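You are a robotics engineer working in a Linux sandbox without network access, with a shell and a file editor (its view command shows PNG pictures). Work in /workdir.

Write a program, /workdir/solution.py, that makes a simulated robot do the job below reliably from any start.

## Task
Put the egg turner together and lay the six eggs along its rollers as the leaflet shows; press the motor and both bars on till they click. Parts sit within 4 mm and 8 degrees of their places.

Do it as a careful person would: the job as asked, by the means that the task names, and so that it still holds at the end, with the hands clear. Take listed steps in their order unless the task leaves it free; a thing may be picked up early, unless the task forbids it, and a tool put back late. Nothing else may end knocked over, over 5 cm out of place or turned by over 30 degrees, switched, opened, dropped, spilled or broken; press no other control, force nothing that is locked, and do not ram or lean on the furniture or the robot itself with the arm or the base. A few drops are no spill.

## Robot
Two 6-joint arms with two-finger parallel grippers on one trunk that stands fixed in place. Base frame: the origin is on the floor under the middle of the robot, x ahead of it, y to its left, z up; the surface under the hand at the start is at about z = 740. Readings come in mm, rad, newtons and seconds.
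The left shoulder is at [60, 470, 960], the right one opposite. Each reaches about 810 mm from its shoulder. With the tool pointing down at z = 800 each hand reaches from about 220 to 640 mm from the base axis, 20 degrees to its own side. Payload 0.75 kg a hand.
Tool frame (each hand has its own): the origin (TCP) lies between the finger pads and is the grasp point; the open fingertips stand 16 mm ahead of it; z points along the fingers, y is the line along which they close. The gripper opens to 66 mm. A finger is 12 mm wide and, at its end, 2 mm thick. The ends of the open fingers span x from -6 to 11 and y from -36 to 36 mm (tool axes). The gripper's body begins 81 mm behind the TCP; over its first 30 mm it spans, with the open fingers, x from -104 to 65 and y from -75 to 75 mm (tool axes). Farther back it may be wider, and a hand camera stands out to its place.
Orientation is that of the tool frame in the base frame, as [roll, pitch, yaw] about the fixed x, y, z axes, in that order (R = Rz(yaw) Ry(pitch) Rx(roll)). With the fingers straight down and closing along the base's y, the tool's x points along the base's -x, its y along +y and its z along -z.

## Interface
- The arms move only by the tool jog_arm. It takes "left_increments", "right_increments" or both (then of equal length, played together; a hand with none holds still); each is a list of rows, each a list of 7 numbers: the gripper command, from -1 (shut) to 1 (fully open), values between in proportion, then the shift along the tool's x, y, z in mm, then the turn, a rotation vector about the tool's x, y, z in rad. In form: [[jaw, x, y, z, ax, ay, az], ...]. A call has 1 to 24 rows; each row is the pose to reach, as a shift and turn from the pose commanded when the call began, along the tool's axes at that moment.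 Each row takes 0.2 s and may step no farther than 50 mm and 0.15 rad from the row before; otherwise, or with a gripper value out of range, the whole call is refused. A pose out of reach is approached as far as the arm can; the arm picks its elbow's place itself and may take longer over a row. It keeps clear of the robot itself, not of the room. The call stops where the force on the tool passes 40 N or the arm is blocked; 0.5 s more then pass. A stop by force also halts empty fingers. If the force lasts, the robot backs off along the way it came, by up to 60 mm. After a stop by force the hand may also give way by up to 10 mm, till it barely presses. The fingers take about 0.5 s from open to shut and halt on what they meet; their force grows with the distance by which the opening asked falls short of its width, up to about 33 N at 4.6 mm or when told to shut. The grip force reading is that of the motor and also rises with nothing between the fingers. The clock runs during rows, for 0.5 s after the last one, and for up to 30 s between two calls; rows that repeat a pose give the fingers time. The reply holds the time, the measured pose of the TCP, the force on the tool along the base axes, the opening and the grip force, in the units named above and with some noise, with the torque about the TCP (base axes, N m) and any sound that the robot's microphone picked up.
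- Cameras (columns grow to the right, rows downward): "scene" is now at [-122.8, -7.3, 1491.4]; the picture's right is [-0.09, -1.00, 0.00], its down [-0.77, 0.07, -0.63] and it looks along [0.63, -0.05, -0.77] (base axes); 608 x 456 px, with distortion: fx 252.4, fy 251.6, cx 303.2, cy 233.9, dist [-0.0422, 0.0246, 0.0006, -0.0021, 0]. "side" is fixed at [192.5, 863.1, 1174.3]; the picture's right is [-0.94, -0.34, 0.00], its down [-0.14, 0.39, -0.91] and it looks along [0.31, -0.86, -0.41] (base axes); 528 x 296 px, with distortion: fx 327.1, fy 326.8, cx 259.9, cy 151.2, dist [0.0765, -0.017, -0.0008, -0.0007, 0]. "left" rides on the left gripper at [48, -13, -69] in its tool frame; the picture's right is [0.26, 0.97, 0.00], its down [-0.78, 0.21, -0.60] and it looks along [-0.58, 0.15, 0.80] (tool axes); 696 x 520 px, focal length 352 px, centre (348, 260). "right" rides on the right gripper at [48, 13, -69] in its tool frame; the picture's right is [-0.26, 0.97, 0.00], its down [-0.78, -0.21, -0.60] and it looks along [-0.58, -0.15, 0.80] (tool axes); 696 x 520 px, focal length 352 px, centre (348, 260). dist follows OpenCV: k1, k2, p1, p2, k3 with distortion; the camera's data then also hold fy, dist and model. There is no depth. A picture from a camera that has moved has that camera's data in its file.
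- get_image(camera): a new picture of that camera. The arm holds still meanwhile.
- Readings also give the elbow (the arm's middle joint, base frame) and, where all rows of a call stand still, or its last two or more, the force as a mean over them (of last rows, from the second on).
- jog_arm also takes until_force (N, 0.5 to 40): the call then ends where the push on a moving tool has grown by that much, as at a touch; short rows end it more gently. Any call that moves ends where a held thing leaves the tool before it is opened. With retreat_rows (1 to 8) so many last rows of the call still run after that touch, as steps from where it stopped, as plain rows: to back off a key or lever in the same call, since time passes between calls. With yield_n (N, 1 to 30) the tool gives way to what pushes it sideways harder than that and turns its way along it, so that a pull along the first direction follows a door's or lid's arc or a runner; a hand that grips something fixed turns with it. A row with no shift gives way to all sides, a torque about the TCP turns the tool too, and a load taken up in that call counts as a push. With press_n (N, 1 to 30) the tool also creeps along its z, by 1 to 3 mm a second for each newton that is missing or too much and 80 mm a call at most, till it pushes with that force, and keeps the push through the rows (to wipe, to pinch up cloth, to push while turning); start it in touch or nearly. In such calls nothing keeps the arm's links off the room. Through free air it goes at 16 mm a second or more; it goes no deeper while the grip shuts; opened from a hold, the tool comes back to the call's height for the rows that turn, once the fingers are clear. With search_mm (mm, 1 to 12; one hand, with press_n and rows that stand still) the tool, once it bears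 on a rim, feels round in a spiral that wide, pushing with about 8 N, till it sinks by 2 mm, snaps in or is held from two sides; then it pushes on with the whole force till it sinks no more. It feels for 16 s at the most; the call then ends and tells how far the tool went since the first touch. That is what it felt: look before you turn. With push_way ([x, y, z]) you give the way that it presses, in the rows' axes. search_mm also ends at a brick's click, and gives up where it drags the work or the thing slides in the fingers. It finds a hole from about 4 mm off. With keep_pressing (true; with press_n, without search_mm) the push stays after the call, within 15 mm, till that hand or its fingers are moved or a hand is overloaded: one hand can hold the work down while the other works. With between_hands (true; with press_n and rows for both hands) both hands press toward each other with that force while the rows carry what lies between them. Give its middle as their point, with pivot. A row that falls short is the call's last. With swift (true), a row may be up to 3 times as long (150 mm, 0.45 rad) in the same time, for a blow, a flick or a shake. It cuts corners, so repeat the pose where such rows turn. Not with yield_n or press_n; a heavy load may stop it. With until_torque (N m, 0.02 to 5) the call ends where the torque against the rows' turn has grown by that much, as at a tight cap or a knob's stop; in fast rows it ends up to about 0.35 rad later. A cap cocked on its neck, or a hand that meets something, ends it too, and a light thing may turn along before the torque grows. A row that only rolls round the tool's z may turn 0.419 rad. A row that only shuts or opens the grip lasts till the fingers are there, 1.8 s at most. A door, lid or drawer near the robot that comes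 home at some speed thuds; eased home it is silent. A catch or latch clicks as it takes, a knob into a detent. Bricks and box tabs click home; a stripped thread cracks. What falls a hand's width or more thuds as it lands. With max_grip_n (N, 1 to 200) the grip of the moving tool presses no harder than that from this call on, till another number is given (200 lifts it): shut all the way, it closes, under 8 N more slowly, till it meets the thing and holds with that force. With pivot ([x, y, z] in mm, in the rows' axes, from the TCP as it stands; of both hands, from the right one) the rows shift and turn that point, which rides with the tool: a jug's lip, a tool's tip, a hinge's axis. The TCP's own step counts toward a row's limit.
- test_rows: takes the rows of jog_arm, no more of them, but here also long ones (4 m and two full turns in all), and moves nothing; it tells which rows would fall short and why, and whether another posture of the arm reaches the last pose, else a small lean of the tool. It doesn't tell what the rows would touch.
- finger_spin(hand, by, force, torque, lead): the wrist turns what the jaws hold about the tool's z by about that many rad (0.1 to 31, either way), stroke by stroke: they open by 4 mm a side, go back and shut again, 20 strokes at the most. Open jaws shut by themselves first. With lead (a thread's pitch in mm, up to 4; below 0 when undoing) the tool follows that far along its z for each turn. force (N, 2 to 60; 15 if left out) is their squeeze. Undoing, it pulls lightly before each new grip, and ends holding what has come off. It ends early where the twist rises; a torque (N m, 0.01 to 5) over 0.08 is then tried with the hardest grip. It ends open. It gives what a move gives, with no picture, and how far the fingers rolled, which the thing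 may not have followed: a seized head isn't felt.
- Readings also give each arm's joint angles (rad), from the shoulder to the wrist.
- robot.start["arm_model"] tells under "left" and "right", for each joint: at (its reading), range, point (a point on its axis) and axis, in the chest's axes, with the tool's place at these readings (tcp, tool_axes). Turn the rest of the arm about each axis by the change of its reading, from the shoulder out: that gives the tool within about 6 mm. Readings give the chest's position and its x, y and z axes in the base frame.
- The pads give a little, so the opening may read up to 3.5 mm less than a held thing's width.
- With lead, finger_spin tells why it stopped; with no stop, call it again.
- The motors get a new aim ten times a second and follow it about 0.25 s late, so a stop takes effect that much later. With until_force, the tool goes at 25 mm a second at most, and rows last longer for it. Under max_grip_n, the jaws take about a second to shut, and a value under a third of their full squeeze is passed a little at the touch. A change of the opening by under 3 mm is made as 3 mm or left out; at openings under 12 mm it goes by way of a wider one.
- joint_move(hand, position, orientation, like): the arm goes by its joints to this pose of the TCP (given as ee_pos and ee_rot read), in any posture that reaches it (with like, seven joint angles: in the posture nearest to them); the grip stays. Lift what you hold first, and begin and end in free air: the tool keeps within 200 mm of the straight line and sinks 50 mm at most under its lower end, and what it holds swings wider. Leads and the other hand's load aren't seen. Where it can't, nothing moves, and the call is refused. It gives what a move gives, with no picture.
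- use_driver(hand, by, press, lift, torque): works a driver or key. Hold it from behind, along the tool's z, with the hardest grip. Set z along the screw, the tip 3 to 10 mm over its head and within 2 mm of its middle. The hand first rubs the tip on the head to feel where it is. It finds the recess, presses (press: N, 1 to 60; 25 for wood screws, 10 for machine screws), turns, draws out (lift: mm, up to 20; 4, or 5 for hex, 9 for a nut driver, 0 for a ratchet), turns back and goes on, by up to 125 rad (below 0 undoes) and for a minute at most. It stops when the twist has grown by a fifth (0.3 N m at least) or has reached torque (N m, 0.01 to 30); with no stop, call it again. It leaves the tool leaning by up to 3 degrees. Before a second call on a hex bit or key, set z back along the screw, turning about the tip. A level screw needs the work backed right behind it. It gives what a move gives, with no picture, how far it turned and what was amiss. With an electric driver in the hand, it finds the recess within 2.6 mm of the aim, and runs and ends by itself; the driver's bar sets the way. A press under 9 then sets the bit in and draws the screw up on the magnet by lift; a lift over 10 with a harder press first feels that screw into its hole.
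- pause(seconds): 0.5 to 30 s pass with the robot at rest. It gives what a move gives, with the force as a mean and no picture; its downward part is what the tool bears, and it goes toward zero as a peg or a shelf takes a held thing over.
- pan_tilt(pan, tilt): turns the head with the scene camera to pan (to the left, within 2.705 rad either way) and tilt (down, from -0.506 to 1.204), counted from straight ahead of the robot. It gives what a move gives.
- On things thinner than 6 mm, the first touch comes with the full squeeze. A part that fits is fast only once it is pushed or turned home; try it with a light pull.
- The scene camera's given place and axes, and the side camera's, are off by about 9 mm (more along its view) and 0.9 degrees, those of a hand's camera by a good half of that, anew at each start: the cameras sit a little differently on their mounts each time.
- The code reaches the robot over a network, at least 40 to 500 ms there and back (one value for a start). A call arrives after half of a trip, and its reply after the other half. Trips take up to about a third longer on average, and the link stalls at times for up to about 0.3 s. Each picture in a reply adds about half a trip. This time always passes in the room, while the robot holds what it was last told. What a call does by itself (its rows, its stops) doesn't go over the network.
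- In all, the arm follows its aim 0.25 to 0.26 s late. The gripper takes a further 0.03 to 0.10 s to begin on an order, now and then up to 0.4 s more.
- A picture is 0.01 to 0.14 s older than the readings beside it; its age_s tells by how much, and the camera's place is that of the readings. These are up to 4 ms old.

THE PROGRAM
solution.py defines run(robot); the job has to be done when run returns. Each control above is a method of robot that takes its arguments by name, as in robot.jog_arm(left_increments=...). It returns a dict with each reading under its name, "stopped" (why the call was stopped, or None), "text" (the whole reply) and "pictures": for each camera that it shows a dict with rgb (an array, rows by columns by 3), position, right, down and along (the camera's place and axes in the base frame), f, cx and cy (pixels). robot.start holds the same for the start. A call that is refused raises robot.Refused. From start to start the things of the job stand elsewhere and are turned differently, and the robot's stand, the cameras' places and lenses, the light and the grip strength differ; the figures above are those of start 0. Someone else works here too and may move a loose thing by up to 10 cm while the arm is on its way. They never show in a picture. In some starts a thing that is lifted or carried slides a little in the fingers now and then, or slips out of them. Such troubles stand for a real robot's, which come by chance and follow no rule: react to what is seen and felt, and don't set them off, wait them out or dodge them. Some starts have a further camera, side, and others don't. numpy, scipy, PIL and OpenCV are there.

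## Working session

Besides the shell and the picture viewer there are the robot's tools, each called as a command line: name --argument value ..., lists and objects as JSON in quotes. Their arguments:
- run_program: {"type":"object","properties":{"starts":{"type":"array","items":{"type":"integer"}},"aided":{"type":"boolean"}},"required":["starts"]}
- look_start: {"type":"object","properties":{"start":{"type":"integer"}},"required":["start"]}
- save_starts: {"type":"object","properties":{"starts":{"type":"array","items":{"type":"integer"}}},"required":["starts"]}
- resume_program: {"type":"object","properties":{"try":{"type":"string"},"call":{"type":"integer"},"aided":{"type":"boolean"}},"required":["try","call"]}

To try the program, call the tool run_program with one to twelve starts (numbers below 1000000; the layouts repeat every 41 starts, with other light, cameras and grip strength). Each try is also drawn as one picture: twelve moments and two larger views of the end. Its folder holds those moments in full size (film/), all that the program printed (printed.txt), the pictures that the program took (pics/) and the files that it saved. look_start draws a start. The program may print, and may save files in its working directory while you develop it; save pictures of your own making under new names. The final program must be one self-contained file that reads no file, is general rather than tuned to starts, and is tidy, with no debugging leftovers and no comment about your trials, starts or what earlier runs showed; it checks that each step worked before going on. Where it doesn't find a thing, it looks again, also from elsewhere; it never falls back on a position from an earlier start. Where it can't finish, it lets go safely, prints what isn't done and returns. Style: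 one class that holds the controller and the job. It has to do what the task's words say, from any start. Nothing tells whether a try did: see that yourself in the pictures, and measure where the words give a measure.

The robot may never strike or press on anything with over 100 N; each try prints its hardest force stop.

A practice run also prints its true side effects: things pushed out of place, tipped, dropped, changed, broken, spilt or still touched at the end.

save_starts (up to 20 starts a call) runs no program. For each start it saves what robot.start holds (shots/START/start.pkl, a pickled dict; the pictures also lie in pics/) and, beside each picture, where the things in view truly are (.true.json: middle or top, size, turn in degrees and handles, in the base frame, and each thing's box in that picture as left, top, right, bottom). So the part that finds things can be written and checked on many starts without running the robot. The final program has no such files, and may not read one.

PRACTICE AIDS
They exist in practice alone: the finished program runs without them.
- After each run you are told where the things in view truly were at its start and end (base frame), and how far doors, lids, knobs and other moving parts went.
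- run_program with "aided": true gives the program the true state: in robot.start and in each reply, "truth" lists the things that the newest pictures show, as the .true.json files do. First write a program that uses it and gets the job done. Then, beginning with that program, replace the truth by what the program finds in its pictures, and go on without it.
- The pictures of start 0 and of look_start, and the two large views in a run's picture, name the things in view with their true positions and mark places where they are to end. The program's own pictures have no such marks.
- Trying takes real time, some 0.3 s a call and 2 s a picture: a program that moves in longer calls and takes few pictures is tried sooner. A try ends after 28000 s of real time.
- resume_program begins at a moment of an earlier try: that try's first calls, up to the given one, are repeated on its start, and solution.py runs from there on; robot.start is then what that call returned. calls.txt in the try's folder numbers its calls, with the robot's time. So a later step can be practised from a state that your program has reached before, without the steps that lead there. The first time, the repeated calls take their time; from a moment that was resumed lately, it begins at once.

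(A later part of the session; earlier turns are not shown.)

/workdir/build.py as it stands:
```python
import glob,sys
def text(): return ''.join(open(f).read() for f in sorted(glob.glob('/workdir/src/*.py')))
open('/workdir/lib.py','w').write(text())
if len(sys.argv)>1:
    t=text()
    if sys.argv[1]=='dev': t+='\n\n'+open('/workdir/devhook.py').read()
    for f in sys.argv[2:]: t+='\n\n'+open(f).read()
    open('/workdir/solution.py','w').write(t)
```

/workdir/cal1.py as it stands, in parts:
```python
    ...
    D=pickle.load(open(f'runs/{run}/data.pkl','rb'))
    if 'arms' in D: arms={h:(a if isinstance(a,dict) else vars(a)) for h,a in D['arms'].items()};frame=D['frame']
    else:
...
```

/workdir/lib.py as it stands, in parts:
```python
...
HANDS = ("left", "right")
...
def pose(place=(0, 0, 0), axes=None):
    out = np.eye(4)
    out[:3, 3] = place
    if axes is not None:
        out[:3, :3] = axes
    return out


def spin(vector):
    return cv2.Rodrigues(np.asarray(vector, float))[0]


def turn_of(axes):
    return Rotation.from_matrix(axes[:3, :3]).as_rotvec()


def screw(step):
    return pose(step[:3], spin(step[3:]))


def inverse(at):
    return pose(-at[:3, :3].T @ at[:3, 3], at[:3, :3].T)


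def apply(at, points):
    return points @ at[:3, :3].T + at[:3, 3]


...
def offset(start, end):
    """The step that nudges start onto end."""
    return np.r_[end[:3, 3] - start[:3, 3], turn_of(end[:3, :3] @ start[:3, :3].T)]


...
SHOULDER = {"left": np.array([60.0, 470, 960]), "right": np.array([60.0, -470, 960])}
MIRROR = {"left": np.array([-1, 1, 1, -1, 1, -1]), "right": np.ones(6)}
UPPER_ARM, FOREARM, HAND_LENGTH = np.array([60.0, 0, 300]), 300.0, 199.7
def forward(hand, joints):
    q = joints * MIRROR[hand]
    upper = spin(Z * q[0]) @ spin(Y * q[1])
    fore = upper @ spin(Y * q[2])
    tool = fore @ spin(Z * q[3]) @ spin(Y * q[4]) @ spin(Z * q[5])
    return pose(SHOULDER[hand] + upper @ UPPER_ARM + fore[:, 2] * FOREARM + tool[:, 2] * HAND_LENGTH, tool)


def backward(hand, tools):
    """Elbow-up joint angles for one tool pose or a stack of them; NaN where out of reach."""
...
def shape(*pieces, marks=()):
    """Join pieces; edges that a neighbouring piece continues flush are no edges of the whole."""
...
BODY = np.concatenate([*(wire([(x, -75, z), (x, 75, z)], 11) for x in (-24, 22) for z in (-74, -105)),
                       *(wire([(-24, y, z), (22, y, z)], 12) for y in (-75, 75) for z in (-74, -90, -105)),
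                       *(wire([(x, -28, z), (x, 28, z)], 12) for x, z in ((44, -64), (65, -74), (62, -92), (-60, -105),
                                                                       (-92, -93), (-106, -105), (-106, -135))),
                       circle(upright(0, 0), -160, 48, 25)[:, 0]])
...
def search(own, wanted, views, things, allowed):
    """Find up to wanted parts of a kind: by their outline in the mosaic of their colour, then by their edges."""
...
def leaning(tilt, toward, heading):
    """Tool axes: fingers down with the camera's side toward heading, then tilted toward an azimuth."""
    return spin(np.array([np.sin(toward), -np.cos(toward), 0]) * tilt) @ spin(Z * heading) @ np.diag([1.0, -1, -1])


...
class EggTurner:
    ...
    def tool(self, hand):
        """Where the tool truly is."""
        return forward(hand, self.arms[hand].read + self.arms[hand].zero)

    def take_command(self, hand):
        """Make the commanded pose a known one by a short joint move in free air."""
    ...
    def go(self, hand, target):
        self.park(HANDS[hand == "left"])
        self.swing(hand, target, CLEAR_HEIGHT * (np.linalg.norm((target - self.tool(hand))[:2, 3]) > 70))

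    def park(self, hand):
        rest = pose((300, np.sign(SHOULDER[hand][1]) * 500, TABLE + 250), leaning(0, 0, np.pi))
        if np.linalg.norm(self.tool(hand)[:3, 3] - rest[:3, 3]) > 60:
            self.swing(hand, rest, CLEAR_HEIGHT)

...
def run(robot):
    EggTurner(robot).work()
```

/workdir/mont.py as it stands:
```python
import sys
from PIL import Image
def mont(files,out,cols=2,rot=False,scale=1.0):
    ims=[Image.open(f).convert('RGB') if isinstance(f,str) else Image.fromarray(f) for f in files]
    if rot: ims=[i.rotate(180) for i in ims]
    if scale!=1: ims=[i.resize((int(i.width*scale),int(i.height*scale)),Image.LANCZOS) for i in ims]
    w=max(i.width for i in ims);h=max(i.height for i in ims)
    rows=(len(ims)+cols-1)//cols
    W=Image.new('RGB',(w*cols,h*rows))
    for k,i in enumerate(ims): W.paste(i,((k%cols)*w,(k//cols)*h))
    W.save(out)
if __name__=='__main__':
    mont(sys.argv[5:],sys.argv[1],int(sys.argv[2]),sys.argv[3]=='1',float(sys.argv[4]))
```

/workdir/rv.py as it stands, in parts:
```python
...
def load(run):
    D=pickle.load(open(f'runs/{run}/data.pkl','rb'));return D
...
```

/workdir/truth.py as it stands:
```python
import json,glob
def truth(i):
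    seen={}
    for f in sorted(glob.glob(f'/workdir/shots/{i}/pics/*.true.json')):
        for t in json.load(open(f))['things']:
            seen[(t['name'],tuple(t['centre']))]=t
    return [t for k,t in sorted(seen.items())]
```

```bash
cd /workdir && sed -i "s/arms={h:(a if isinstance(a,dict) else vars(a)) for h,a in D\['arms'\].items()}/arms={h:dict(zero=a[0],mount=a[1]) for h,a in D['arms'].items()}/" cal1.py && python cal1.py
```

```text
011_start0 [471.58  -3.33 740.  ] 39
   0 r F 0.88 914 [-0.   0.3 -0.2] [ 0.1 -0.   0.1]
   1 r F 0.91 858 [ 0.1 -0.  -0.1] [ 0.  -0.2  0. ]
   1 r L 0.79 737 [ 1.1 -2.   1.8] [-0.   0.5  0.2]
   2 r F 0.90 643 [-0.4 -0.1 -0.1] [ 0.2 -0.3  0.1]
   2 r R 0.70 341 [-0.1 -0.5  0.6] [-0.5 -0.1 -0.1]
   3 r F 0.93 599 [0.1 0.1 0.3] [-0.   0.  -0.1]
   3 r L 0.82 652 [ 2.7 -0.2  0.6] [ 0.3  0.1 -0.1]
   4 r F 0.83 798 [ 0.1 -0.2  0.5] [-0.  -0.   0.1]
   4 r L 0.76 649 [ 2.  -0.6  0.4] [0.  0.1 0.1]
   5 r F 0.88 559 [0.1 0.  0.4] [ 0.  -0.3  0. ]
   5 r R 0.89 301 [ 0.6 -0.9  1.1] [-0.6 -0.6  0.4]
   6 r F 0.84 943 [-0.  -0.1  0.3] [ 0.1 -0.1  0.1]
   7 l F 0.84 877 [-0.3  0.3 -0.1] [-0.2 -0.1 -0.1]
   8 l F 0.86 773 [ 0.5  0.1 -0.1] [-0.2 -0.  -0.1]
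   8 l R 0.75 1273 [-0.4  2.   2.3] [-0.1  0.1 -0. ]
   9 l F 0.85 681 [ 0.1 -0.  -0.2] [-0.3 -0.2 -0.1]
   9 l R 0.83 568 [-0.  -0.5  1.3] [-0.2  0.1  0. ]
   10 l F 0.89 612 [0.3 0.1 0.6] [-0.2 -0.1  0.1]
   10 l R 0.82 553 [0.2 0.9 1.9] [-0.3 -0.2 -0. ]
   11 l F 0.80 750 [-0.4 -0.2  0.1] [-0.3 -0.  -0.2]
   11 l R 0.77 640 [ 1.1 -6.6 -1.3] [-0.4 -0.2 -0.3]
   12 l F 0.87 581 [-0.1 -0.4  0.5] [-0.1 -0.  -0. ]
   12 l L 0.88 446 [ 3.8  0.9 -1.2] [ 0.  -0.  -0.4]
   13 l F 0.87 978 [-0.1  0.6  0.3] [ 0.  -0.1  0.1]
   14 l F 0.88 711 [ 0.3  0.6 -0.1] [-0.2  0.1 -0.1]
   14 l R 0.77 675 [-0.1  1.3  1.1] [-0.4  0.1  0. ]
   15 l F 0.85 1002 [-0.9  0.3 -0.6] [-0.1  0.1  0. ]
   16 l F 0.79 961 [-1.8  0.7 -0.5] [-0.1  0.  -0. ]
   16 l L 0.75 762 [ 0.5  0.1 -0.7] [0.3 0.2 0.1]
   17 l L 0.82 933 [-1.4  0.6  0.5] [-0.4  0.6 -0.1]
   18 l L 0.80 891 [-1.8 -0.2 -1.5] [-0.9  0.4 -0.3]
   19 l L 0.75 1016 [-3.5  0.  -0.4] [-0.2  0.5 -0.1]
   20 r F 0.94 736 [-0.1 -0.2 -0.4] [ 0.1 -0.1  0.1]
   20 r L 0.75 931 [ 2.4 -1.  -0.9] [-0.6  0.   0. ]
   21 r F 0.87 964 [-0.2  0.2 -0.3] [ 0.1  0.  -0.1]
   22 r F 0.83 928 [-0.5 -0.1  0.2] [-0.1  0.1  0. ]
   22 r R 0.88 756 [-0.7  0.1  0.6] [ 0.2 -0.7 -0.1]
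   23 r R 0.84 1225 [0.1 0.2 1.8] [-0.1 -0.  -0. ]
   24 r R 0.84 1082 [0.6 0.1 2.5] [-0.2  0.6  0.1]
011_start4 [466.62 -99.09 740.  ] 37
011_start7 [475.62 101.48 740.  ] 36
   0 r F 0.86 932 [ 0.1  0.  -0.2] [ 0.1 -0.   0.1]
   1 r F 0.92 882 [-0.  -0.4  0.1] [ 0.1 -0.   0.1]
   2 r F 0.93 693 [0.  0.1 0. ] [ 0.1 -0.2  0. ]
   3 r F 0.94 689 [ 0.7 -0.7  0.2] [-0.  -0.2 -0. ]
   3 r L 0.86 833 [3.4 1.1 0.8] [0.9 0.2 0. ]
   4 r F 0.86 810 [-0.1  0.4  0.2] [0.2 0.2 0.1]
   4 r L 0.83 671 [2.  0.5 0.7] [-0.1  0.1 -0.1]
   5 r F 0.91 666 [0.3 0.1 0.2] [ 0.2 -0.4  0. ]
   5 r R 0.97 293 [ 0.7 -0.2  0.3] [-0.1 -0.2  0.1]
   6 r F 0.86 936 [-0.  -0.1  0.3] [ 0.1 -0.2  0.1]
   7 l F 0.91 650 [-0.2  0.1  0.2] [ 0.1 -0.2  0. ]
   7 l R 0.85 1159 [-0.7  0.4  1.2] [ 0.1  0.2 -0. ]
   8 l F 0.91 817 [ 0.2 -0.1 -0. ] [ 0.  -0.1 -0. ]
   8 l R 0.83 1162 [-0.1  0.3  1.2] [0.1 0.1 0. ]
   9 l F 0.89 709 [ 0.2  0.3 -0.1] [-0.  -0.1 -0.1]
   10 l F 0.92 710 [-0.2 -0.1  0.4] [-0.1 -0.   0. ]
   10 l R 0.94 380 [-0.4 -0.   1.2] [-0.1 -0.  -0.1]
   11 l F 0.87 763 [ 0.4 -0.2  0.7] [-0.2  0.2 -0.1]
   11 l R 0.88 964 [ 0.5 -2.7  0.9] [-0.3  0.2 -0.2]
   12 l F 0.92 577 [-0.1  0.1  0.1] [ 0.1 -0.1  0. ]
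   12 l L 0.94 273 [ 7.9  6.5 -5.5] [ 0.7 -1.4 -1.2]
   13 l F 0.92 556 [-0.   0.2 -0.1] [ 0.1 -0.6 -0.1]
   14 l R 0.85 675 [-0.9  0.3  0.8] [ 0.2  0.  -0. ]
   15 l F 0.92 792 [-0.2 -0.1 -0.7] [-0.1 -0.1 -0.1]
   15 l R 0.77 683 [-0.6  0.6  0.7] [ 0.1  0.3 -0. ]
   16 l F 0.88 1109 [ 0.1 -0.7 -0.1] [-0.1  0.   0. ]
   17 l F 0.83 1072 [ 0.2 -1.1  0.3] [-0.1 -0.  -0. ]
   17 l L 0.85 739 [ 2.5 -1.2  0.1] [0.2 0.1 0. ]
   18 l L 0.85 900 [ 3.1 -1.   0.2] [-0.2  0.2 -0.1]
   19 l L 0.83 988 [ 3.6 -1.4 -0.3] [-0.6  0.1 -0.2]
   20 l L 0.82 1045 [ 4.1 -2.1  0.4] [-0.3  0.1 -0.1]
   21 r F 0.88 963 [0.6 0.2 0. ] [ 0.1 -0.2  0. ]
   22 r F 0.83 913 [0.7 0.  0.3] [ 0.1 -0.1  0. ]
   22 r R 0.94 839 [ 0.6 -0.   1.8] [-0.  -0.  -0.1]
   23 r R 0.93 651 [ 1.4 -0.   1.9] [-0.1 -0.   0.1]
   24 r R 0.96 1089 [1.5 0.5 1.1] [-0.2  0.3  0.2]
011_start9 [416.94 -51.62 740.  ] 40
011_start14 [462.94   3.25 740.  ] 39
011_start19 [413.46 -51.17 740.  ] 39
011_start26 [ 470.2  -100.97  740.  ] 38
011_start29 [466.45   2.14 740.  ] 39
025_start1 [ 468.45 -153.84  740.  ] 36
   0 r L 0.72 802 [ 1.5 -0.8  1.1] [0.2 0.3 0.1]
   1 r F 0.91 712 [ 0.2 -0.8 -0.8] [ 0.3 -0.   0.1]
   1 r L 0.73 929 [ 1.9 -1.1  0.4] [0.3 0.2 0.2]
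   2 r F 0.88 627 [ 0.3 -0.3 -0.3] [ 0.4 -0.   0.1]
   2 r R 0.88 384 [ 1.3  0.1 -0.7] [ 0.6 -0.1  0.3]
   3 r F 0.95 617 [ 0.4  0.2 -0.3] [0.3 0.1 0.1]
   3 r L 0.79 657 [ 2.1 -0.1  1. ] [0.3 0.3 0.2]
   4 r F 0.83 777 [-0.1 -0.2  0.1] [0.4 0.4 0.3]
   4 r L 0.79 682 [2.1 1.6 0.1] [ 0.1 -0.   0. ]
   5 r F 0.88 1016 [ 0.1 -0.2 -0.7] [ 0.3 -0.1  0.1]
   5 r R 0.97 423 [ 0.8 -0.1 -1.4] [0.4 0.2 0.2]
   6 r F 0.85 536 [ 0.4  0.5 -0.2] [ 0.3 -0.1  0.1]
   7 l F 0.87 900 [ 2.2 -0.5 -0.3] [-0.  -0.  -0.1]
   8 l F 0.93 853 [ 0.1  0.3 -0.7] [-0.1 -0.  -0.1]
   9 l F 0.91 709 [ 0.2 -0.1 -0.3] [-0.1 -0.2 -0. ]
   9 l R 0.91 707 [ 1.  -2.  -0.2] [-0.1 -0.1  0. ]
   10 l F 0.93 699 [ 0.4  0.1 -0.2] [-0.2 -0.3  0. ]
   10 l R 0.89 801 [ 0.5 -1.5  0.3] [-0.2 -0.2 -0.1]
   11 l F 0.89 775 [ 0.2 -0.1  0. ] [-0.   0.2 -0.1]
   11 l R 0.88 672 [-0.2 -0.3  0.1] [ 0.3  0.1 -0.1]
   12 l F 0.92 681 [-0.  -0.1 -0.4] [-0.2 -0.2 -0.1]
   13 l F 0.92 476 [-0.2 -0.1  0. ] [-0.2 -0.3 -0.1]
   14 l F 0.87 904 [ 1.3 -0.6 -0.5] [-0.1 -0.1 -0.1]
   15 l F 0.89 885 [ 2.7 -1.3 -0.8] [-0.2 -0.4 -0.1]
   15 l L 0.90 751 [ 4.8 -0.8 -0. ] [-0.  -0.4 -0.1]
   16 l L 0.84 955 [ 5.8 -1.3 -0.1] [-0.6 -0.3 -0. ]
   17 l L 0.84 810 [ 8.6 -4.5 -5.2] [-0.9 -1.1 -0.1]
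   18 l L 0.82 940 [10.5 -4.8 -8.9] [ 1.3 -2.1  0.3]
   19 r L 0.75 917 [ 1.5 -0.9  0.7] [0.3 0.3 0.2]
   20 r F 0.92 737 [-0.  -0.9 -0.7] [0.2 0.  0.1]
   20 r L 0.74 1028 [ 1.8 -0.4 -0.3] [0.8 0.6 0.3]
   21 r F 0.84 1039 [-0.1 -0.7 -0.5] [0.3 0.3 0.1]
   22 r F 0.86 1032 [ 0.7 -0.1 -0. ] [0.3 0.4 0.1]
   22 r R 0.89 797 [ 1.1 -0.1 -0.3] [1.6 0.4 0. ]
   23 r R 0.87 1209 [ 0.9 -0.4 -0.7] [0.5 0.4 0. ]
   24 r R 0.88 1146 [ 1.  -0.6 -0. ] [0.3 0.6 0.1]
025_start2 [470.47  -0.1  740.  ] 39
```

```bash
cd /workdir && cat > cal2.py <<'E'
from dv import *
import lib,sys
from scipy.sparse import lil_matrix
D=pickle.load(open('cal1.pkl','rb'))
MID={'F':np.zeros(3),'L':np.array([0,275.,0]),'R':np.array([20,-280.,0])}
def fwd(hand,read,p):
    # p: zero6, comp(1,2,3,4), link(upper z, upper x, fore), base(3 t, 2 tilt), scale(6)
    q=read*MIRROR[hand]
    upper=spin(Z*q[0])@spin(Y*q[1]);fore=upper@spin(Y*q[2]);w1=fore@spin(Z*q[3]);w2=w1@spin(Y*q[4])
    e=upper@UPPER_ARM;w=e+fore[:,2]*FOREARM;t=w+w2[:,2]*110
    ms=[(.8,e*.6),(.9,(e+w)/2),(.3,w),(1.,t)]
    def tq(o,ax,ms): return sum(m*np.cross(x-o,-Z*9.81)@ax for m,x in ms)/1000
    tau=np.array([0,tq(0*e,upper[:,1],ms),tq(e,fore[:,1],ms[1:]),tq(w,fore[:,2],ms[3:]),tq(w,w1[:,1],ms[3:]),0])
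    q=q+p[:6]*MIRROR[hand]+np.r_[0,p[6:10],0]*tau+p[18:24]*(q-[.5,.3,1.4,0,1.3,0])
    upper=spin(Z*q[0])@spin(Y*q[1]);fore=upper@spin(Y*q[2]);tool=fore@spin(Z*q[3])@spin(Y*q[4])@spin(Z*q[5])
    at=pose(upper@(UPPER_ARM+[p[11],0,p[10]])+fore[:,2]*(FOREARM+p[12])+tool[:,2]*HAND_LENGTH,tool)
    return pose(SHOULDER[hand]+p[13:16],spin(np.r_[p[16:18],0]))@at@screw(p[24:30])
SD=np.r_[[.05]*6,[.003,.005,.02,.02],[3]*3,[8]*3,[.01]*2,[.02]*6,[1,1,1.5,.004,.004,.004]]
G=dict(zero=range(6),c1=[6],c2=[7],cw=[8,9],link=[10,11,12],baset=[13,14,15],baser=[16,17],scale=range(18,24),mount=range(24,30))
OFF={'F':np.zeros(3),'L':np.array([2.,0,0]),'R':np.array([.5,0,1.])}
def solve(run,h,groups,show=False):
    R=D[run];fx=466 if R['frame'][0,3]>440 else 416;y0=round(R['frame'][1,3]/50)*50
    idx=[i for g in ['zero']+groups for i in G[g]]
    obs=[o for o in R['obs'] if o['hand']==h]
    for o in obs:
        o['W']=np.linalg.cholesky(np.linalg.inv(np.linalg.inv(o['info'])+0*np.eye(6))).T
        A=np.eye(6);m=MID[o['key']];A[:3,3:]=-np.array([[0,-m[2],m[1]],[m[2],0,-m[0]],[-m[1],m[0],0]])
        o['A']=A;C=A@np.linalg.inv(o['info'])@A.T+np.diag([.4]*3+[.002]*3)**2;o['W']=np.linalg.cholesky(np.linalg.inv(C)).T
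    def errs(x):
        p=np.zeros(30);p[idx]=x*SD[idx]
        return [o['A']@offset(pose(np.array([fx,y0,739.5])+OFF[o['key']]),fwd(h,o['read'],p)@R['arms'][h]['mount']@o['seen']) for o in obs]
    r=least_squares(lambda x:np.concatenate([x]+[o['W']@e for o,e in zip(obs,errs(x))]),np.zeros(len(idx)),loss='soft_l1',max_nfev=25)
    if show: print(run[4:],h[0],'%.0f'%r.cost,(r.x[6:]*SD[idx][6:]*np.where(SD[idx][6:]<.1,1000,1)).round(1))
    return r.cost,len(obs),errs(r.x),obs
if __name__=='__main__':
  for a in sys.argv[1:]:
    gs=[g for g in a.split(',') if g in G]
    cs=[solve(run,h,gs,'v' in a.split(','))[0] for run in D for h in HANDS]
    print(a,round(sum(cs)),np.round(cs).astype(int))
E
time python cal2.py x c1,c2 link baset baser scale mount
```

```text
x 1273 [106  35  35  21 149 109  61  36  83  30  40  38  68  80  42  35 111  81  72  40]
c1,c2 1160 [100  34  30  20 148  74  60  36  82  29  35  35  51  80  42  32  91  79  64  38]
link 1151 [103  32  34  21 136  87  60  35  58  26  37  32  62  73  39  35 103  73  63  39]
baset 627 [36 21 30 18 39 21 26 25 58 19 26 17 19 65 40 26 61 46 22 13]
baser 1120 [101  33  24  20 131 109  58  27  71  17  36  37  67  57  40  27 103  65  58  39]
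scale 945 [ 69  26  30  17 108  71  34  30  67  26  22  30  47  76  40  28  81  75  43  26]
mount 1068 [ 93  35  28  19 111  92  40  32  68  26  34  30  61  73  40  31 100  66  57  32]
real	2m8.644s
user	2m8.692s
sys	0m0.096s
```

```bash
cd /workdir && time python cal2.py baset,v baset,c1,c2,cw,v
```

```text
start0 l 36 [-9.6  0.6  2.2]
start0 r 21 [ 0.4 -2.6 -0.2]
start4 l 30 [0.3 0.3 2.7]
start4 r 18 [-1.3  0.2  0.5]
start7 l 39 [-10.2  -0.9  -1. ]
start7 r 21 [-13.9   1.3   0.9]
start9 l 26 [-6.4 -0.6 -0.9]
start9 r 25 [ 2.9 -1.4  1. ]
start14 l 58 [ 0.8 -1.7  3.9]
start14 r 19 [ 1.  -1.9 -2.1]
start19 l 26 [-3.2 -1.3 -0. ]
start19 r 17 [ 4.1 -0.6  0.6]
start26 l 19 [-10.   -0.9   1.6]
start26 r 65 [-2.5 -1.3 -2.3]
start29 l 40 [0.2 0.  1.2]
start29 r 26 [-3.2 -0.2  2.4]
start1 l 61 [-9.8 -1.6 -0.8]
start1 r 46 [-1.5  3.8  2. ]
start2 l 22 [-3.5  4.2  0.8]
start2 r 13 [-5.8 -0.3  0.4]
baset,v 627 [36 21 30 18 39 21 26 25 58 19 26 17 19 65 40 26 61 46 22 13]
start0 l 34 [-10.2   0.    1.6   0.4   1.2   1.    3.3]
start0 r 20 [ 0.4 -2.7 -0.2 -0.  -1.6 -0.8  0.6]
start4 l 28 [-0.3 -0.6  1.5  0.3  1.  -0.9  3.6]
start4 r 16 [-1.8  0.5  0.3  0.1 -1.2 -0.5  4.2]
start7 l 35 [-10.4  -0.7  -0.4  -0.5  -0.8  -1.7  -0.2]
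start7 r 19 [-13.4   0.7   1.   -0.2  -2.    2.9   0.3]
start9 l 21 [-5.8  0.1  0.3 -0.4 -0.7 -3.  -4.7]
start9 r 25 [ 2.6 -1.1  0.9  0.2 -0.8 -1.4  1.9]
start14 l 53 [-0.8 -2.   4.5 -0.4  0.3 -0.5  7.7]
start14 r 15 [ 2.  -3.  -1.5 -0.4 -2.4 -0.6 -5.7]
start19 l 22 [-3.1 -0.7  1.2 -0.6 -0.4 -2.2 -2. ]
start19 r 16 [ 4.  -1.   1.1 -0.4  0.2  0.5 -1.2]
start26 l 19 [-9.9 -0.9  1.7  0.1  0.1 -1.2 -0.8]
start26 r 61 [-2.4 -2.1 -1.1 -0.8  0.1 -1.2 -5.5]
start29 l 38 [ 0.1  0.5  2.4 -0.7 -0.7 -2.  -1.5]
start29 r 19 [-5.5  1.1  1.7  0.5  1.3 -1.3  9.7]
start1 l 52 [ -8.2  -0.3   0.3   0.1   2.9   0.  -11.9]
start1 r 42 [-2.7  4.   2.1 -0.2 -0.7  2.4  7.4]
start2 l 19 [-3.   4.2  1.1  0.  -1.  -3.2 -0.7]
start2 r 13 [-5.6 -0.5  0.6 -0.1 -1.  -0.8 -0.6]
baset,c1,c2,cw,v 569 [34 20 28 16 35 19 21 25 53 15 22 16 19 61 38 19 52 42 19 13]
real	0m45.853s
user	0m45.943s
sys	0m0.088s
```

```bash
cd /workdir && sed -n "/PLAN at call 650/,/PLAN at call 706/p" runs/025_start2/log.txt | grep -v "refit\|see_\|-> True" | cut -c1-190 | sed 's/^ *//' | awk 'NR<=60 || NR>130' | head -130
```

```text
PLAN at call 650 thermometer move(left thermometer[310.1  15.5 751.9] [312.6 239.5 760.5] g29 c28.9 pick7.7 o46 place2.6 l8.1)
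pick move(left thermometer[310.1  15.5 751.9] [312.6 239.5 760.5] g29 c28.9 pick7.7 o46 place2.6 l8.1) (t=1358)
set_jaws left 66.00 (t=1358)
#651 jog_arm l 1 F [ 1.6  0.2 -0.2] w 66.0 0.1  
travel right <[ 300. -500.  990.] t0> (t=1371)
#652 jog_arm r 17 F [4.2 1.  1.2] w 66.0 0.0  
#653 jog_arm r 16 F [ 4.1 -0.3  1.2] w 66.0 0.0  
miss [0.  0.3 0.6] [-1.4  1.7 -3.4]
travel left <[269.   10.1 865. ] t40> (t=1379)
#654 jog_arm l 20 F [-4.4  2.5 -0.9] w 66.0 0.0  
#655 jog_arm l 20 F [-2.4  4.9 -0.8] w 66.0 0.1  
#656 jog_arm l 19 F [-0.8  8.   0.9] w 66.0 0.1  
miss [-3.4 -1.3 -0.3] [-7.2 16.  -5.3]
glide left <[269.   10.1 799.2] t40> (t=1393)
#657 jog_arm l 10 F [-0.1  1.5  1.2] w 66.0 0.2  
miss [-3.3 -0.7 16.1] [-6.7 14.8 -4.4]
look V134
recognise thermometer[310.1  15.5 751.9] V134 (t=1394)
SEEN True thermometer[310.1  15.6 752. ] x [0.0, 0.0, -1.0] seat None TRUE [306, 17, 758] yaw 110 tilt 180
travel left <[304.9  14.2 805. ] t40> (t=1394)
#659 jog_arm l 7 F [-0.8  7.3  0.6] w 66.0 0.1  
miss [-5.3  0.6 14. ] [-3.9 15.9  2.3]
look V135
SEEN True thermometer[310.2  15.5 752. ] x [0.0, 0.0, -1.0] seat None TRUE [306, 17, 758] yaw 110 tilt 180
set_jaws left 46.00 (t=1397)
#661 jog_arm l 1 F [-1.2  7.4  1.5] w 46.1 0.1  
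line_up left <[305.   14.1 796. ] t40> [[ 3.5  0.  16. ]] 1.00 (t=1398)
glide left <[305.   14.1 800.5] t40> 
#662 jog_arm l 7 F [-0.9  3.3  1. ] w 46.1 0.1  
miss [-2.4 -1.5 13.1] [-8.5 11.7  1.3]
glide left <[305.   14.1 799. ] t40> 
#663 jog_arm l 6 F [-0.3 -1.4  1.2] w 46.1 0.0  
miss [-1.7 -1.6 12.4] [-10.8   6.7   2.6]
glide left <[305.   14.1 797.5] t40> 
#664 jog_arm l 6 F [-1.1 -0.3  1. ] w 46.1 0.0  
miss [-1.5 -2.4 10.8] [-11.2   6.3  -3.9]
glide left <[305.   14.1 796. ] t40> 
#665 jog_arm l 6 F [-0.6  1.4  1. ] w 46.1 0.0  
miss [-1.3 -1.7  8.4] [-7.7  6.7 -4. ]
glide left <[305.   14.1 806. ] t40> 
#666 jog_arm l 3 F [-0.1  2.2 -1.7] w 46.1 0.0  
miss [-0.9  3.8 -0.4] [28.3  7.9 -0.5]
glide left <[305.   14.1 800.5] t40> 
#667 jog_arm l 5 F [-0.4 -3.1  0.5] w 46.1 0.0  
miss [-2.6 -0.4  3.7] [ 0.6  6.5 -5.7]
glide left <[305.   14.1 799. ] t40> 
#668 jog_arm l 5 F [-1.8  5.   2. ] w 46.1 0.0  
miss [-1.5  0.3  4.3] [-0.2 12.5 -1.2]
glide left <[305.   14.1 797.5] t40> 
#669 jog_arm l 5 F [0.9 1.5 1.1] w 46.1 0.0  
miss [-3.2 -3.3  7. ] [-11.5   6.8  -9.2]
glide left <[305.   14.1 796. ] t40> 
#670 jog_arm l 5 F [-1.   5.   1.9] w 46.1 0.1  
miss [-1.3 -1.4  8.5] [-5.4  4.2 -2.7]
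glide left <[305.   14.1 806. ] t40> 
#671 jog_arm l 3 F [ 0.2  0.6 -2.3] w 46.1 0.1  
miss [-0.   1.7 -1.1] [ 24.6   8.7 -16.3]
glide left <[305.   14.1 800.5] t40> 
#672 jog_arm l 4 F [-0.1  1.3  1.5] w 46.1 0.0  
miss [-2.5 -0.8  3.9] [ 4.9  9.8 -6.5]
SEEN True thermometer[310.  17. 752.] x [0.0, -0.0, -1.0] seat None TRUE [306, 17, 758] yaw 110 tilt 180
travel right <[299.3  15.6 800.5] t40> (t=1480)
#697 jog_arm r 8 F [-2.4 -4.7  0.6] w 66.0 0.1  
miss [ 0.4 -1.2 32.6] [ 0.7  4.9 -8.6]
look V137
SEEN True thermometer[309.8  16.7 752. ] x [0.0, -0.0, -1.0] seat None TRUE [306, 17, 758] yaw 110 tilt 180
set_jaws right 46.00 (t=1483)
#699 jog_arm r 1 F [-1.2 -4.1  1.5] w 46.1 0.1  
line_up right <[299.2  15.3 791.5] t40> [[ 3.5  0.  16. ]] 1.00 (t=1484)
glide right <[299.2  15.3 796. ] t40> 
#700 jog_arm r 9 F [-0.6 -0.3  1.5] w 46.1 0.1  
miss [-0.6 -1.5 30.7] [-5.   6.2 -7.2]
glide right <[299.2  15.3 794.5] t40> 
#701 jog_arm r 8 F [-0.8 -0.9  2. ] w 46.1 0.1  
miss [-0.7 -1.8 31.7] [-5.6  5.1 -4.8]
glide right <[299.2  15.3 793. ] t40> 
#702 jog_arm r 8 F [-0.9 -0.5  1.8] w 46.1 0.1  
miss [-0.9 -0.3 33.2] [-0.6  7.9  3.7]
lower right <[299.2  15.3 753.3] t40> (t=1491)
glide right <[299.2  15.3 753.3] t40> 
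#703 jog_arm r 18 F [-0.1 -1.   1.9] w 46.1 0.1  
miss [-1.  -0.3 73.6] [-0.2 10.   4.3]
-> 73.60
line_up right <[299.2  15.3 791.5] t40> [[ 3.5  0.  16. ]] 1.00 (t=1493)
glide right <[299.2  15.3 796. ] t40> 
#704 jog_arm r 9 F [0.1 1.3 1.6] w 46.1 0.1  
miss [ 0.2 -0.  72. ] [-0.5  7.9  2. ]
lower right <[299.2  15.3 753.3] t40> (t=1496)
glide right <[299.2  15.3 753.3] t40> 
#705 jog_arm r 14 F [-0.1  0.7  2.1] w 46.1 0.0  
#706 jog_arm r 13 F [-0.2 -0.2  1.8] w 46.1 0.0  
miss [ 0.5  0.1 73.1] [-1.3 11.6  8.7]
-> 73.12
!! the fingers met something beside the thermometer
PLAN at call 706 thermometer move(left thermometer[309.8  16.7 752. ] [312.6 239.5 760.5] g29 c27.9 pick5.8 o46 place2.6 l8.1)
```

```bash
cd /workdir && python - <<'E'
import cv2,numpy as np
a=cv2.imread('start0/pics/000_side.png');b=cv2.imread('shots/2/pics/000_scene.png') 
g=lambda x:(255*(x/255.)**.6).astype(np.uint8)
a=cv2.resize(g(a),None,fx=1.6,fy=1.6);b=cv2.resize(g(b),None,fx=a.shape[0]/b.shape[0],fy=a.shape[0]/b.shape[0])
cv2.imwrite('v/a.png',np.hstack([a,b]))
E
ls runs/025_start2 | head -20; sed -n 695,706p runs/025_start2/calls.txt | cut -c1-400
```

```text
calls.txt
data.pkl
film
film.png
log.txt
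pics
printed.txt
solution.py
state125.pkl
state152.pkl
state197.pkl
state228.pkl
state258.pkl
state285.pkl
state320.pkl
state375.pkl
state415.pkl
state441.pkl
state520.pkl
state575.pkl
695 1480.3 s jog_arm
696 1480.3 s get_image
697 1483.2 s jog_arm
698 1483.2 s get_image
699 1484.3 s jog_arm
700 1486.7 s jog_arm
701 1488.9 s jog_arm
702 1491.1 s jog_arm
703 1493.3 s jog_arm
704 1495.6 s jog_arm
705 1499.0 s jog_arm
706 1502.2 s jog_arm
```

View /workdir/v/a.png

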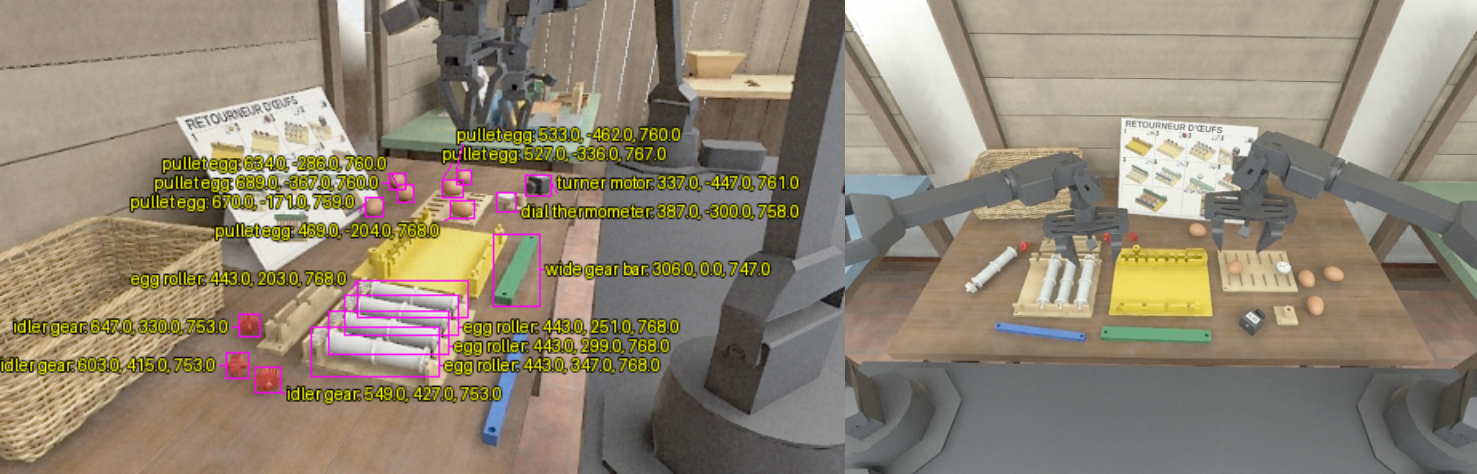

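```bash
cd /workdir && cat > x_probe.py <<'E'
def run(robot):
    import pickle
    e=EggTurner(robot);out=[]
    for hand in HANDS: e.take_command(hand)
    e.park('right')
    e.go('left',pose((380,150,900),leaning(0,0,np.pi)))
    hand='left';back=inverse(forward(hand,e.arms[hand].command))
    n=0
    for y in (120,):
      for tilt,toward in ((0,0),(20,0),(40,0),(40,-45),(50,-20),(40,-90)):
        for heading in (0,60,120,180,240,300):
            for z in (760,800):
                ax=leaning(*np.radians([tilt,toward,heading]))
                ps=[pose((x,y,z),ax) for x in np.arange(400,160,-10)]
                if np.isnan(backward(hand,ps[0])).any() or abs(backward(hand,ps[0])[5])>2.9: continue
                rows=[[1,*(back@p)[:3,3].tolist(),*turn_of(back@p).tolist()] for p in ps]
                try: t=robot.test_rows(left_increments=rows)['text']
                except robot.Refused as r: t='REF '+str(r)
                out.append((y,tilt,toward,heading,z,t))
                n+=1
                if n in (1,30): print(out[-1])
    pickle.dump(out,open('probe.pkl','wb'))
E
python build.py x x_probe.py
```

```text
(no output)
```

run_program --starts '[2]' --aided true

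```text
start 2: the program ran to its end; ended at 16 s after 72 calls; force stops 0; side effects: none; picture: runs/026_start2/film.png
truly, at the start (base frame, mm): egg roller middle [488.0, 473.0, 758.0], turned 62.0 degrees; egg roller middle [443.0, 298.0, 768.0], turned -90.0 degrees; egg roller middle [443.0, 251.0, 768.0], turned -90.0 degrees; egg roller middle [443.0, 202.0, 768.0], turned -90.0 degrees; idler gear middle [580.0, 412.0, 752.0], turned 75.0 degrees; idler gear middle [624.0, 87.0, 753.0], turned -116.0 degrees; idler gear middle [622.0, 167.0, 753.0], turned -127.0 degrees; dial thermometer middle [485.0, -336.0, 766.0], turned 165.0 degrees; pullet egg middle [652.0, -112.0, 760.0], turned 155.0 degrees; pullet egg middle [482.0, -483.0, 760.0], turned 156.0 degrees; pullet egg middle [375.0, -399.0, 760.0], turned 82.0 degrees; pullet egg middle [694.0, -351.0, 760.0], turned 76.0 degrees; pullet egg middle [497.0, -207.0, 767.0], turned -140.0 degrees; pullet egg middle [463.0, -402.0, 760.0], turned 98.0 degrees; turner motor middle [332.0, -231.0, 761.0], turned 42.0 degrees; wide gear bar middle [294.0, 11.0, 747.0], turned -91.0 degrees
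truly, at the end (base frame, mm): egg roller middle [488.0, 473.0, 758.0], turned 62.0 degrees; egg roller middle [443.0, 298.0, 768.0], turned -90.0 degrees; egg roller middle [443.0, 251.0, 768.0], turned -90.0 degrees; egg roller middle [443.0, 202.0, 768.0], turned -90.0 degrees; idler gear middle [580.0, 412.0, 752.0], turned 75.0 degrees; idler gear middle [624.0, 87.0, 753.0], turned -116.0 degrees; idler gear middle [622.0, 167.0, 753.0], turned -127.0 degrees; dial thermometer middle [485.0, -336.0, 766.0], turned 165.0 degrees; pullet egg middle [652.0, -112.0, 760.0], turned 155.0 degrees; pullet egg middle [482.0, -483.0, 760.0], turned 156.0 degrees; pullet egg middle [375.0, -399.0, 760.0], turned 82.0 degrees; pullet egg middle [694.0, -351.0, 760.0], turned 76.0 degrees; pullet egg middle [497.0, -207.0, 767.0], turned -140.0 degrees; pullet egg middle [463.0, -402.0, 760.0], turned 98.0 degrees; turner motor middle [332.0, -231.0, 761.0], turned 42.0 degrees; wide gear bar middle [294.0, 11.0, 747.0], turned -91.0 degrees
(120, 0, 0, 0, 760, "left hand would fall short: row 21, 22, 23, 24 (row 21: the arm would meet the robot's body; short by 5.0 mm and 0.0 rad; no clear posture reaches the last pose from here)")
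(120, 40, 0, 180, 800, "left hand would fall short: row 14, 15, 16, 17, 18, 19, 20, 21, 22, 23, 24 (row 14: the arm would meet the robot's body; short by 10.0 mm and 0.0 rad; no clear posture reaches the last pose from here)")
```

```bash
cd /workdir && cat > pr.py <<'E'
import pickle,re,numpy as np
from lib import *
out=pickle.load(open('runs/026_start2/probe.pkl','rb'))
D=[]
for y,tilt,tw,h,z,t in out:
    m=re.search(r"row (\d+): ([^;]*); short by ([\d.]+)",t)
    if m and 'body' in m[2]:
        x=400-10*(int(m[1])-1)+min(float(m[3]),10); D.append((pose((x,y,z),leaning(*np.radians([tilt,tw,h]))),tilt,tw,h,z,x))
    else: print(y,tilt,tw,h,z,t[:150])
for at,*r in D:
    P=apply(at,BODY)
    print(r,[ (zz,round(P[P[:,2]<zz,0].min()) if (P[:,2]<zz).any() else None) for zz in (820,835,850,865)])
E
python pr.py | cut -c1-170
```

```text
120 0 0 300 760 left hand would fall short: row 14, 15, 16, 17, 18, 19, 20, 21, 22, 23, 24 (row 14: joint 6 at its end (1 is at the shoulder); short by 11.0 mm and 0.
120 0 0 300 800 left hand would fall short: row 13, 14, 15, 16, 17, 18, 19, 20, 21, 22, 23, 24 (row 13: joint 6 at its end (1 is at the shoulder); short by 11.0 mm an
120 40 0 300 760 left hand would fall short: row 1, 2, 3, 4, 5, 6, 7, 8, 9, 10, 11, 12, 13, 14, 15, 16, 17, 18, 19, 20, 21, 22, 23, 24 (row 1: joint 6 at its end (1 is
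120 40 0 300 800 left hand would fall short: row 1, 2, 3, 4, 5, 6, 7, 8, 9, 10, 11, 12, 13, 14, 15, 16, 17, 18, 19, 20, 21, 22, 23, 24 (row 1: joint 6 at its end (1 is
120 40 -45 120 760 left hand would fall short: row 1, 2, 3, 13, 14, 15, 16, 17, 18, 19, 20, 21, 22, 23, 24 (row 1: the arm can't take that pose from this posture; short 
120 40 -45 120 800 left hand would fall short: row 1, 2, 3, 4, 5, 14, 15, 16, 17, 18, 19, 20, 21, 22, 23, 24 (row 1: the arm can't take that pose from this posture; shor
120 40 -45 240 760 left hand would fall short: row 1, 2, 3, 4, 5, 6, 7, 8, 9, 10, 11, 12, 13, 14, 15, 16, 17, 18, 19, 20, 21, 22, 23, 24 (row 1: the arm can't take that 
120 40 -45 240 800 left hand would fall short: row 1, 2, 3, 4, 5, 6, 7, 8, 9, 10, 11, 12, 13, 14, 15, 16, 17, 18, 19, 20, 21, 22, 23, 24 (row 1: the arm can't take that 
120 40 -45 300 760 left hand would fall short: row 2, 3, 4, 5, 6, 7, 8, 9, 10, 11, 12, 13, 14, 15, 16, 17, 18, 19, 20, 21, 22, 23, 24 (row 2: joint 4 at its end (1 is at
120 40 -45 300 800 left hand would fall short: row 2, 3, 4, 5, 6, 7, 8, 9, 10, 11, 12, 13, 14, 15, 16, 17, 18, 19, 20, 21, 22, 23, 24 (row 2: joint 4 at its end (1 is at
120 50 -20 240 760 left hand would fall short: row 1, 2, 3, 4, 5, 6, 7, 8, 9, 10, 11, 12, 13, 14, 15, 16, 17, 18, 19, 20, 21, 22, 23, 24 (row 1: joint 6 at its end (1 is
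120 50 -20 240 800 left hand would fall short: row 1, 2, 3, 4, 5, 6, 7, 8, 9, 10, 11, 12, 13, 14, 15, 16, 17, 18, 19, 20, 21, 22, 23, 24 (row 1: joint 6 at its end (1 is
120 50 -20 300 760 left hand would fall short: row 1, 2, 3, 4, 5, 6, 7, 8, 9, 10, 11, 12, 13, 14, 15, 16, 17, 18, 19, 20, 21, 22, 23, 24 (row 1: the arm can't take that 
120 50 -20 300 800 left hand would fall short: row 1, 2, 3, 4, 5, 6, 7, 8, 9, 10, 11, 12, 13, 14, 15, 16, 17, 18, 19, 20, 21, 22, 23, 24 (row 1: joint 6 at its end (1 is
120 40 -90 0 760 left hand would fall short: row 1, 2, 3, 4, 5, 6, 7, 8, 9, 10, 11, 12, 13, 14, 15, 16, 17, 18, 19, 20, 21, 22, 23, 24 (row 1: joint 6 at its end (1 is
120 40 -90 0 800 left hand would fall short: row 1, 2, 3, 4, 5, 6, 7, 8, 9, 10, 11, 12, 13, 14, 15, 16, 17, 18, 19, 20, 21, 22, 23, 24 (row 1: joint 6 at its end (1 is
120 40 -90 60 760 left hand would fall short: row 15, 16, 17, 18, 19, 20, 21, 22, 23, 24 (row 15: joint 6 at its end (1 is at the shoulder); short by 11.0 mm and 0.017 
[0, 0, 0, 760, 205.0] [(820, None), (835, 181), (850, 181), (865, 113)]
[0, 0, 0, 800, 199.0] [(820, None), (835, None), (850, None), (865, 243)]
[0, 0, 60, 760, 250] [(820, None), (835, 173), (850, 173), (865, 173)]
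[0, 0, 60, 800, 237.0] [(820, None), (835, None), (850, None), (865, 235)]
[0, 0, 120, 760, 250.0] [(820, None), (835, 174), (850, 174), (865, 174)]
[0, 0, 120, 800, 236.0] [(820, None), (835, None), (850, None), (865, 190)]
[0, 0, 180, 760, 237.0] [(820, None), (835, 172), (850, 172), (865, 172)]
[0, 0, 180, 800, 196.0] [(820, None), (835, None), (850, None), (865, 152)]
[0, 0, 240, 760, 250] [(820, None), (835, 174), (850, 174), (865, 174)]
[0, 0, 240, 800, 236.0] [(820, None), (835, None), (850, None), (865, 190)]
[20, 0, 0, 760, 325.0] [(820, 207), (835, 189), (850, 189), (865, 179)]
[20, 0, 0, 800, 217.0] [(820, None), (835, None), (850, None), (865, 81)]
[20, 0, 60, 760, 280] [(820, 177), (835, 171), (850, 171), (865, 161)]
[20, 0, 60, 800, 258.0] [(820, None), (835, None), (850, 160), (865, 155)]
[20, 0, 120, 760, 280.0] [(820, 178), (835, 173), (850, 173), (865, 173)]
[20, 0, 120, 800, 257.0] [(820, None), (835, None), (850, 160), (865, 155)]
[20, 0, 180, 760, 267.0] [(820, 181), (835, 177), (850, 177), (865, 177)]
[20, 0, 180, 800, 220.0] [(820, None), (835, None), (850, 134), (865, 134)]
[20, 0, 240, 760, 280.0] [(820, 178), (835, 173), (850, 173), (865, 173)]
[20, 0, 240, 800, 257.0] [(820, None), (835, None), (850, 160), (865, 155)]
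[40, 0, 0, 760, 340.0] [(820, 172), (835, 172), (850, 172), (865, 172)]
[40, 0, 0, 800, 340.0] [(820, 191), (835, 191), (850, 172), (865, 172)]
[40, 0, 60, 760, 310] [(820, 164), (835, 164), (850, 164), (865, 164)]
[40, 0, 60, 800, 299.0] [(820, 182), (835, 172), (850, 172), (865, 153)]
[40, 0, 120, 760, 297.0] [(820, 171), (835, 171), (850, 171), (865, 157)]
[40, 0, 120, 800, 297.0] [(820, 191), (835, 171), (850, 171), (865, 171)]
[40, 0, 180, 760, 280.0] [(820, 173), (835, 173), (850, 173), (865, 140)]
[40, 0, 180, 800, 280.0] [(820, 183), (835, 173), (850, 173), (865, 173)]
[40, -45, 0, 760, 334.0] [(820, 178), (835, 176), (850, 176), (865, 176)]
[40, -45, 0, 800, 330] [(820, 192), (835, 188), (850, 177), (865, 173)]
[40, -45, 60, 760, 286.0] [(820, 172), (835, 172), (850, 161), (865, 147)]
[40, -45, 60, 800, 286.0] [(820, 186), (835, 179), (850, 172), (865, 172)]
[40, -45, 180, 760, 274.0] [(820, 174), (835, 174), (850, 174), (865, 159)]
[40, -45, 180, 800, 265.0] [(820, 176), (835, 170), (850, 166), (865, 165)]
[50, -20, 0, 760, 339.0] [(820, 166), (835, 166), (850, 166), (865, 166)]
[50, -20, 0, 800, 340] [(820, 167), (835, 167), (850, 167), (865, 167)]
[50, -20, 60, 760, 325.0] [(820, 166), (835, 166), (850, 166), (865, 166)]
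[50, -20, 60, 800, 306.0] [(820, 180), (835, 169), (850, 169), (865, 147)]
[50, -20, 120, 760, 315.0] [(820, 185), (835, 167), (850, 167), (865, 167)]
[50, -20, 120, 800, 300] [(820, 170), (835, 170), (850, 170), (865, 170)]
[50, -20, 180, 800, 280] [(820, 169), (835, 168), (850, 168), (865, 168)]
[40, -90, 60, 800, 240] [(820, 238), (835, 175), (850, 163), (865, 163)]
[40, -90, 120, 760, 250.0] [(820, 193), (835, 174), (850, 174), (865, 174)]
[40, -90, 120, 800, 236.0] [(820, 208), (835, 179), (850, 179), (865, 179)]
[40, -90, 180, 760, 244.0] [(820, 179), (835, 179), (850, 179), (865, 179)]
[40, -90, 180, 800, 206.0] [(820, 184), (835, 162), (850, 141), (865, 141)]
[40, -90, 240, 760, 250.0] [(820, 174), (835, 174), (850, 174), (865, 174)]
[40, -90, 240, 800, 240] [(820, 187), (835, 176), (850, 164), (865, 164)]
[40, -90, 300, 760, 250] [(820, 173), (835, 173), (850, 173), (865, 173)]
[40, -90, 300, 800, 250] [(820, 202), (835, 173), (850, 173), (865, 173)]
```

```bash
cd /workdir && cat > cal3.py <<'E'
from cal2 import *
import cal2
for it in range(3):
    E={k:[] for k in 'FLR'}
    for run in D:
        for h in HANDS:
            c,n,es,obs=solve(run,h,['baset'])
            for e,o in zip(es,obs): E[o['key']].append(e)
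    for k in E:
        e=np.array(E[k]);m=np.median(e,0);print(k,len(e),m[:3].round(2),np.degrees(m[3:]).round(2),'mad',(1.48*np.median(abs(e-m),0))[:3].round(2))
    for k in 'LR': OFF[k]=OFF[k]+1.5*(np.median(E[k],0)-np.median(E['F'],0))[:3]
    print(OFF)
E
python cal3.py
```

```text
F 197 [ 0.08  0.   -0.1 ] [-0.02 -0.11  0.03] mad [0.25 0.25 0.31]
L 96 [ 0.08 -0.18 -0.07] [-0.03  0.12  0.01] mad [0.36 0.67 0.59]
R 89 [-0.1  -0.07 -0.14] [-0.1  -0.02  0.06] mad [0.25 0.69 0.5 ]
{'F': array([0., 0., 0.]), 'L': array([ 2.  , -0.28,  0.04]), 'R': array([ 0.23, -0.1 ,  0.94])}
F 197 [ 0.03 -0.05 -0.1 ] [-0.02 -0.11  0.02] mad [0.25 0.26 0.31]
L 96 [ 0.11  0.02 -0.13] [-0.03  0.12  0.  ] mad [0.35 0.61 0.61]
R 89 [ 0.04 -0.01 -0.11] [-0.09 -0.    0.04] mad [0.27 0.67 0.52]
{'F': array([0., 0., 0.]), 'L': array([ 2.11, -0.17, -0.  ]), 'R': array([ 0.23, -0.03,  0.93])}
F 197 [ 0.05 -0.03 -0.11] [-0.02 -0.11  0.02] mad [0.24 0.25 0.31]
L 96 [ 0.06 -0.06 -0.1 ] [-0.03  0.12 -0.  ] mad [0.34 0.63 0.61]
R 89 [ 0.02 -0.06 -0.11] [-0.1  -0.01  0.04] mad [0.27 0.65 0.52]
{'F': array([0., 0., 0.]), 'L': array([ 2.12, -0.21,  0.01]), 'R': array([ 0.19, -0.08,  0.92])}
```

```bash
cd /workdir && grep -rhi -E "short|reach" runs/*/printed.txt runs/*/log.txt 2>/dev/null | grep -v "Trouble\|!!\|would fall" | cut -c1-400 | sort | uniq -c | sort -rn | head; cat ed.py; sed -n 1,3p runs/025_start2/calls.txt
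```

```text
def sub(path, old, new):
    path='/workdir/'+path; s=open(path).read(); assert s.count(old)==1,(path,old[:60],s.count(old)); open(path,'w').write(s.replace(old,new))
def cut(path, start, end, new):
    path='/workdir/'+path; s=open(path).read(); assert s.count(start)==1,(path,start,s.count(start)); a=s.index(start); b=s.index(end,a+1) if end else len(s); open(path,'w').write(s[:a]+new+s[b:])
1 0.8 s joint_move
2 1.6 s joint_move
3 6.0 s jog_arm
```

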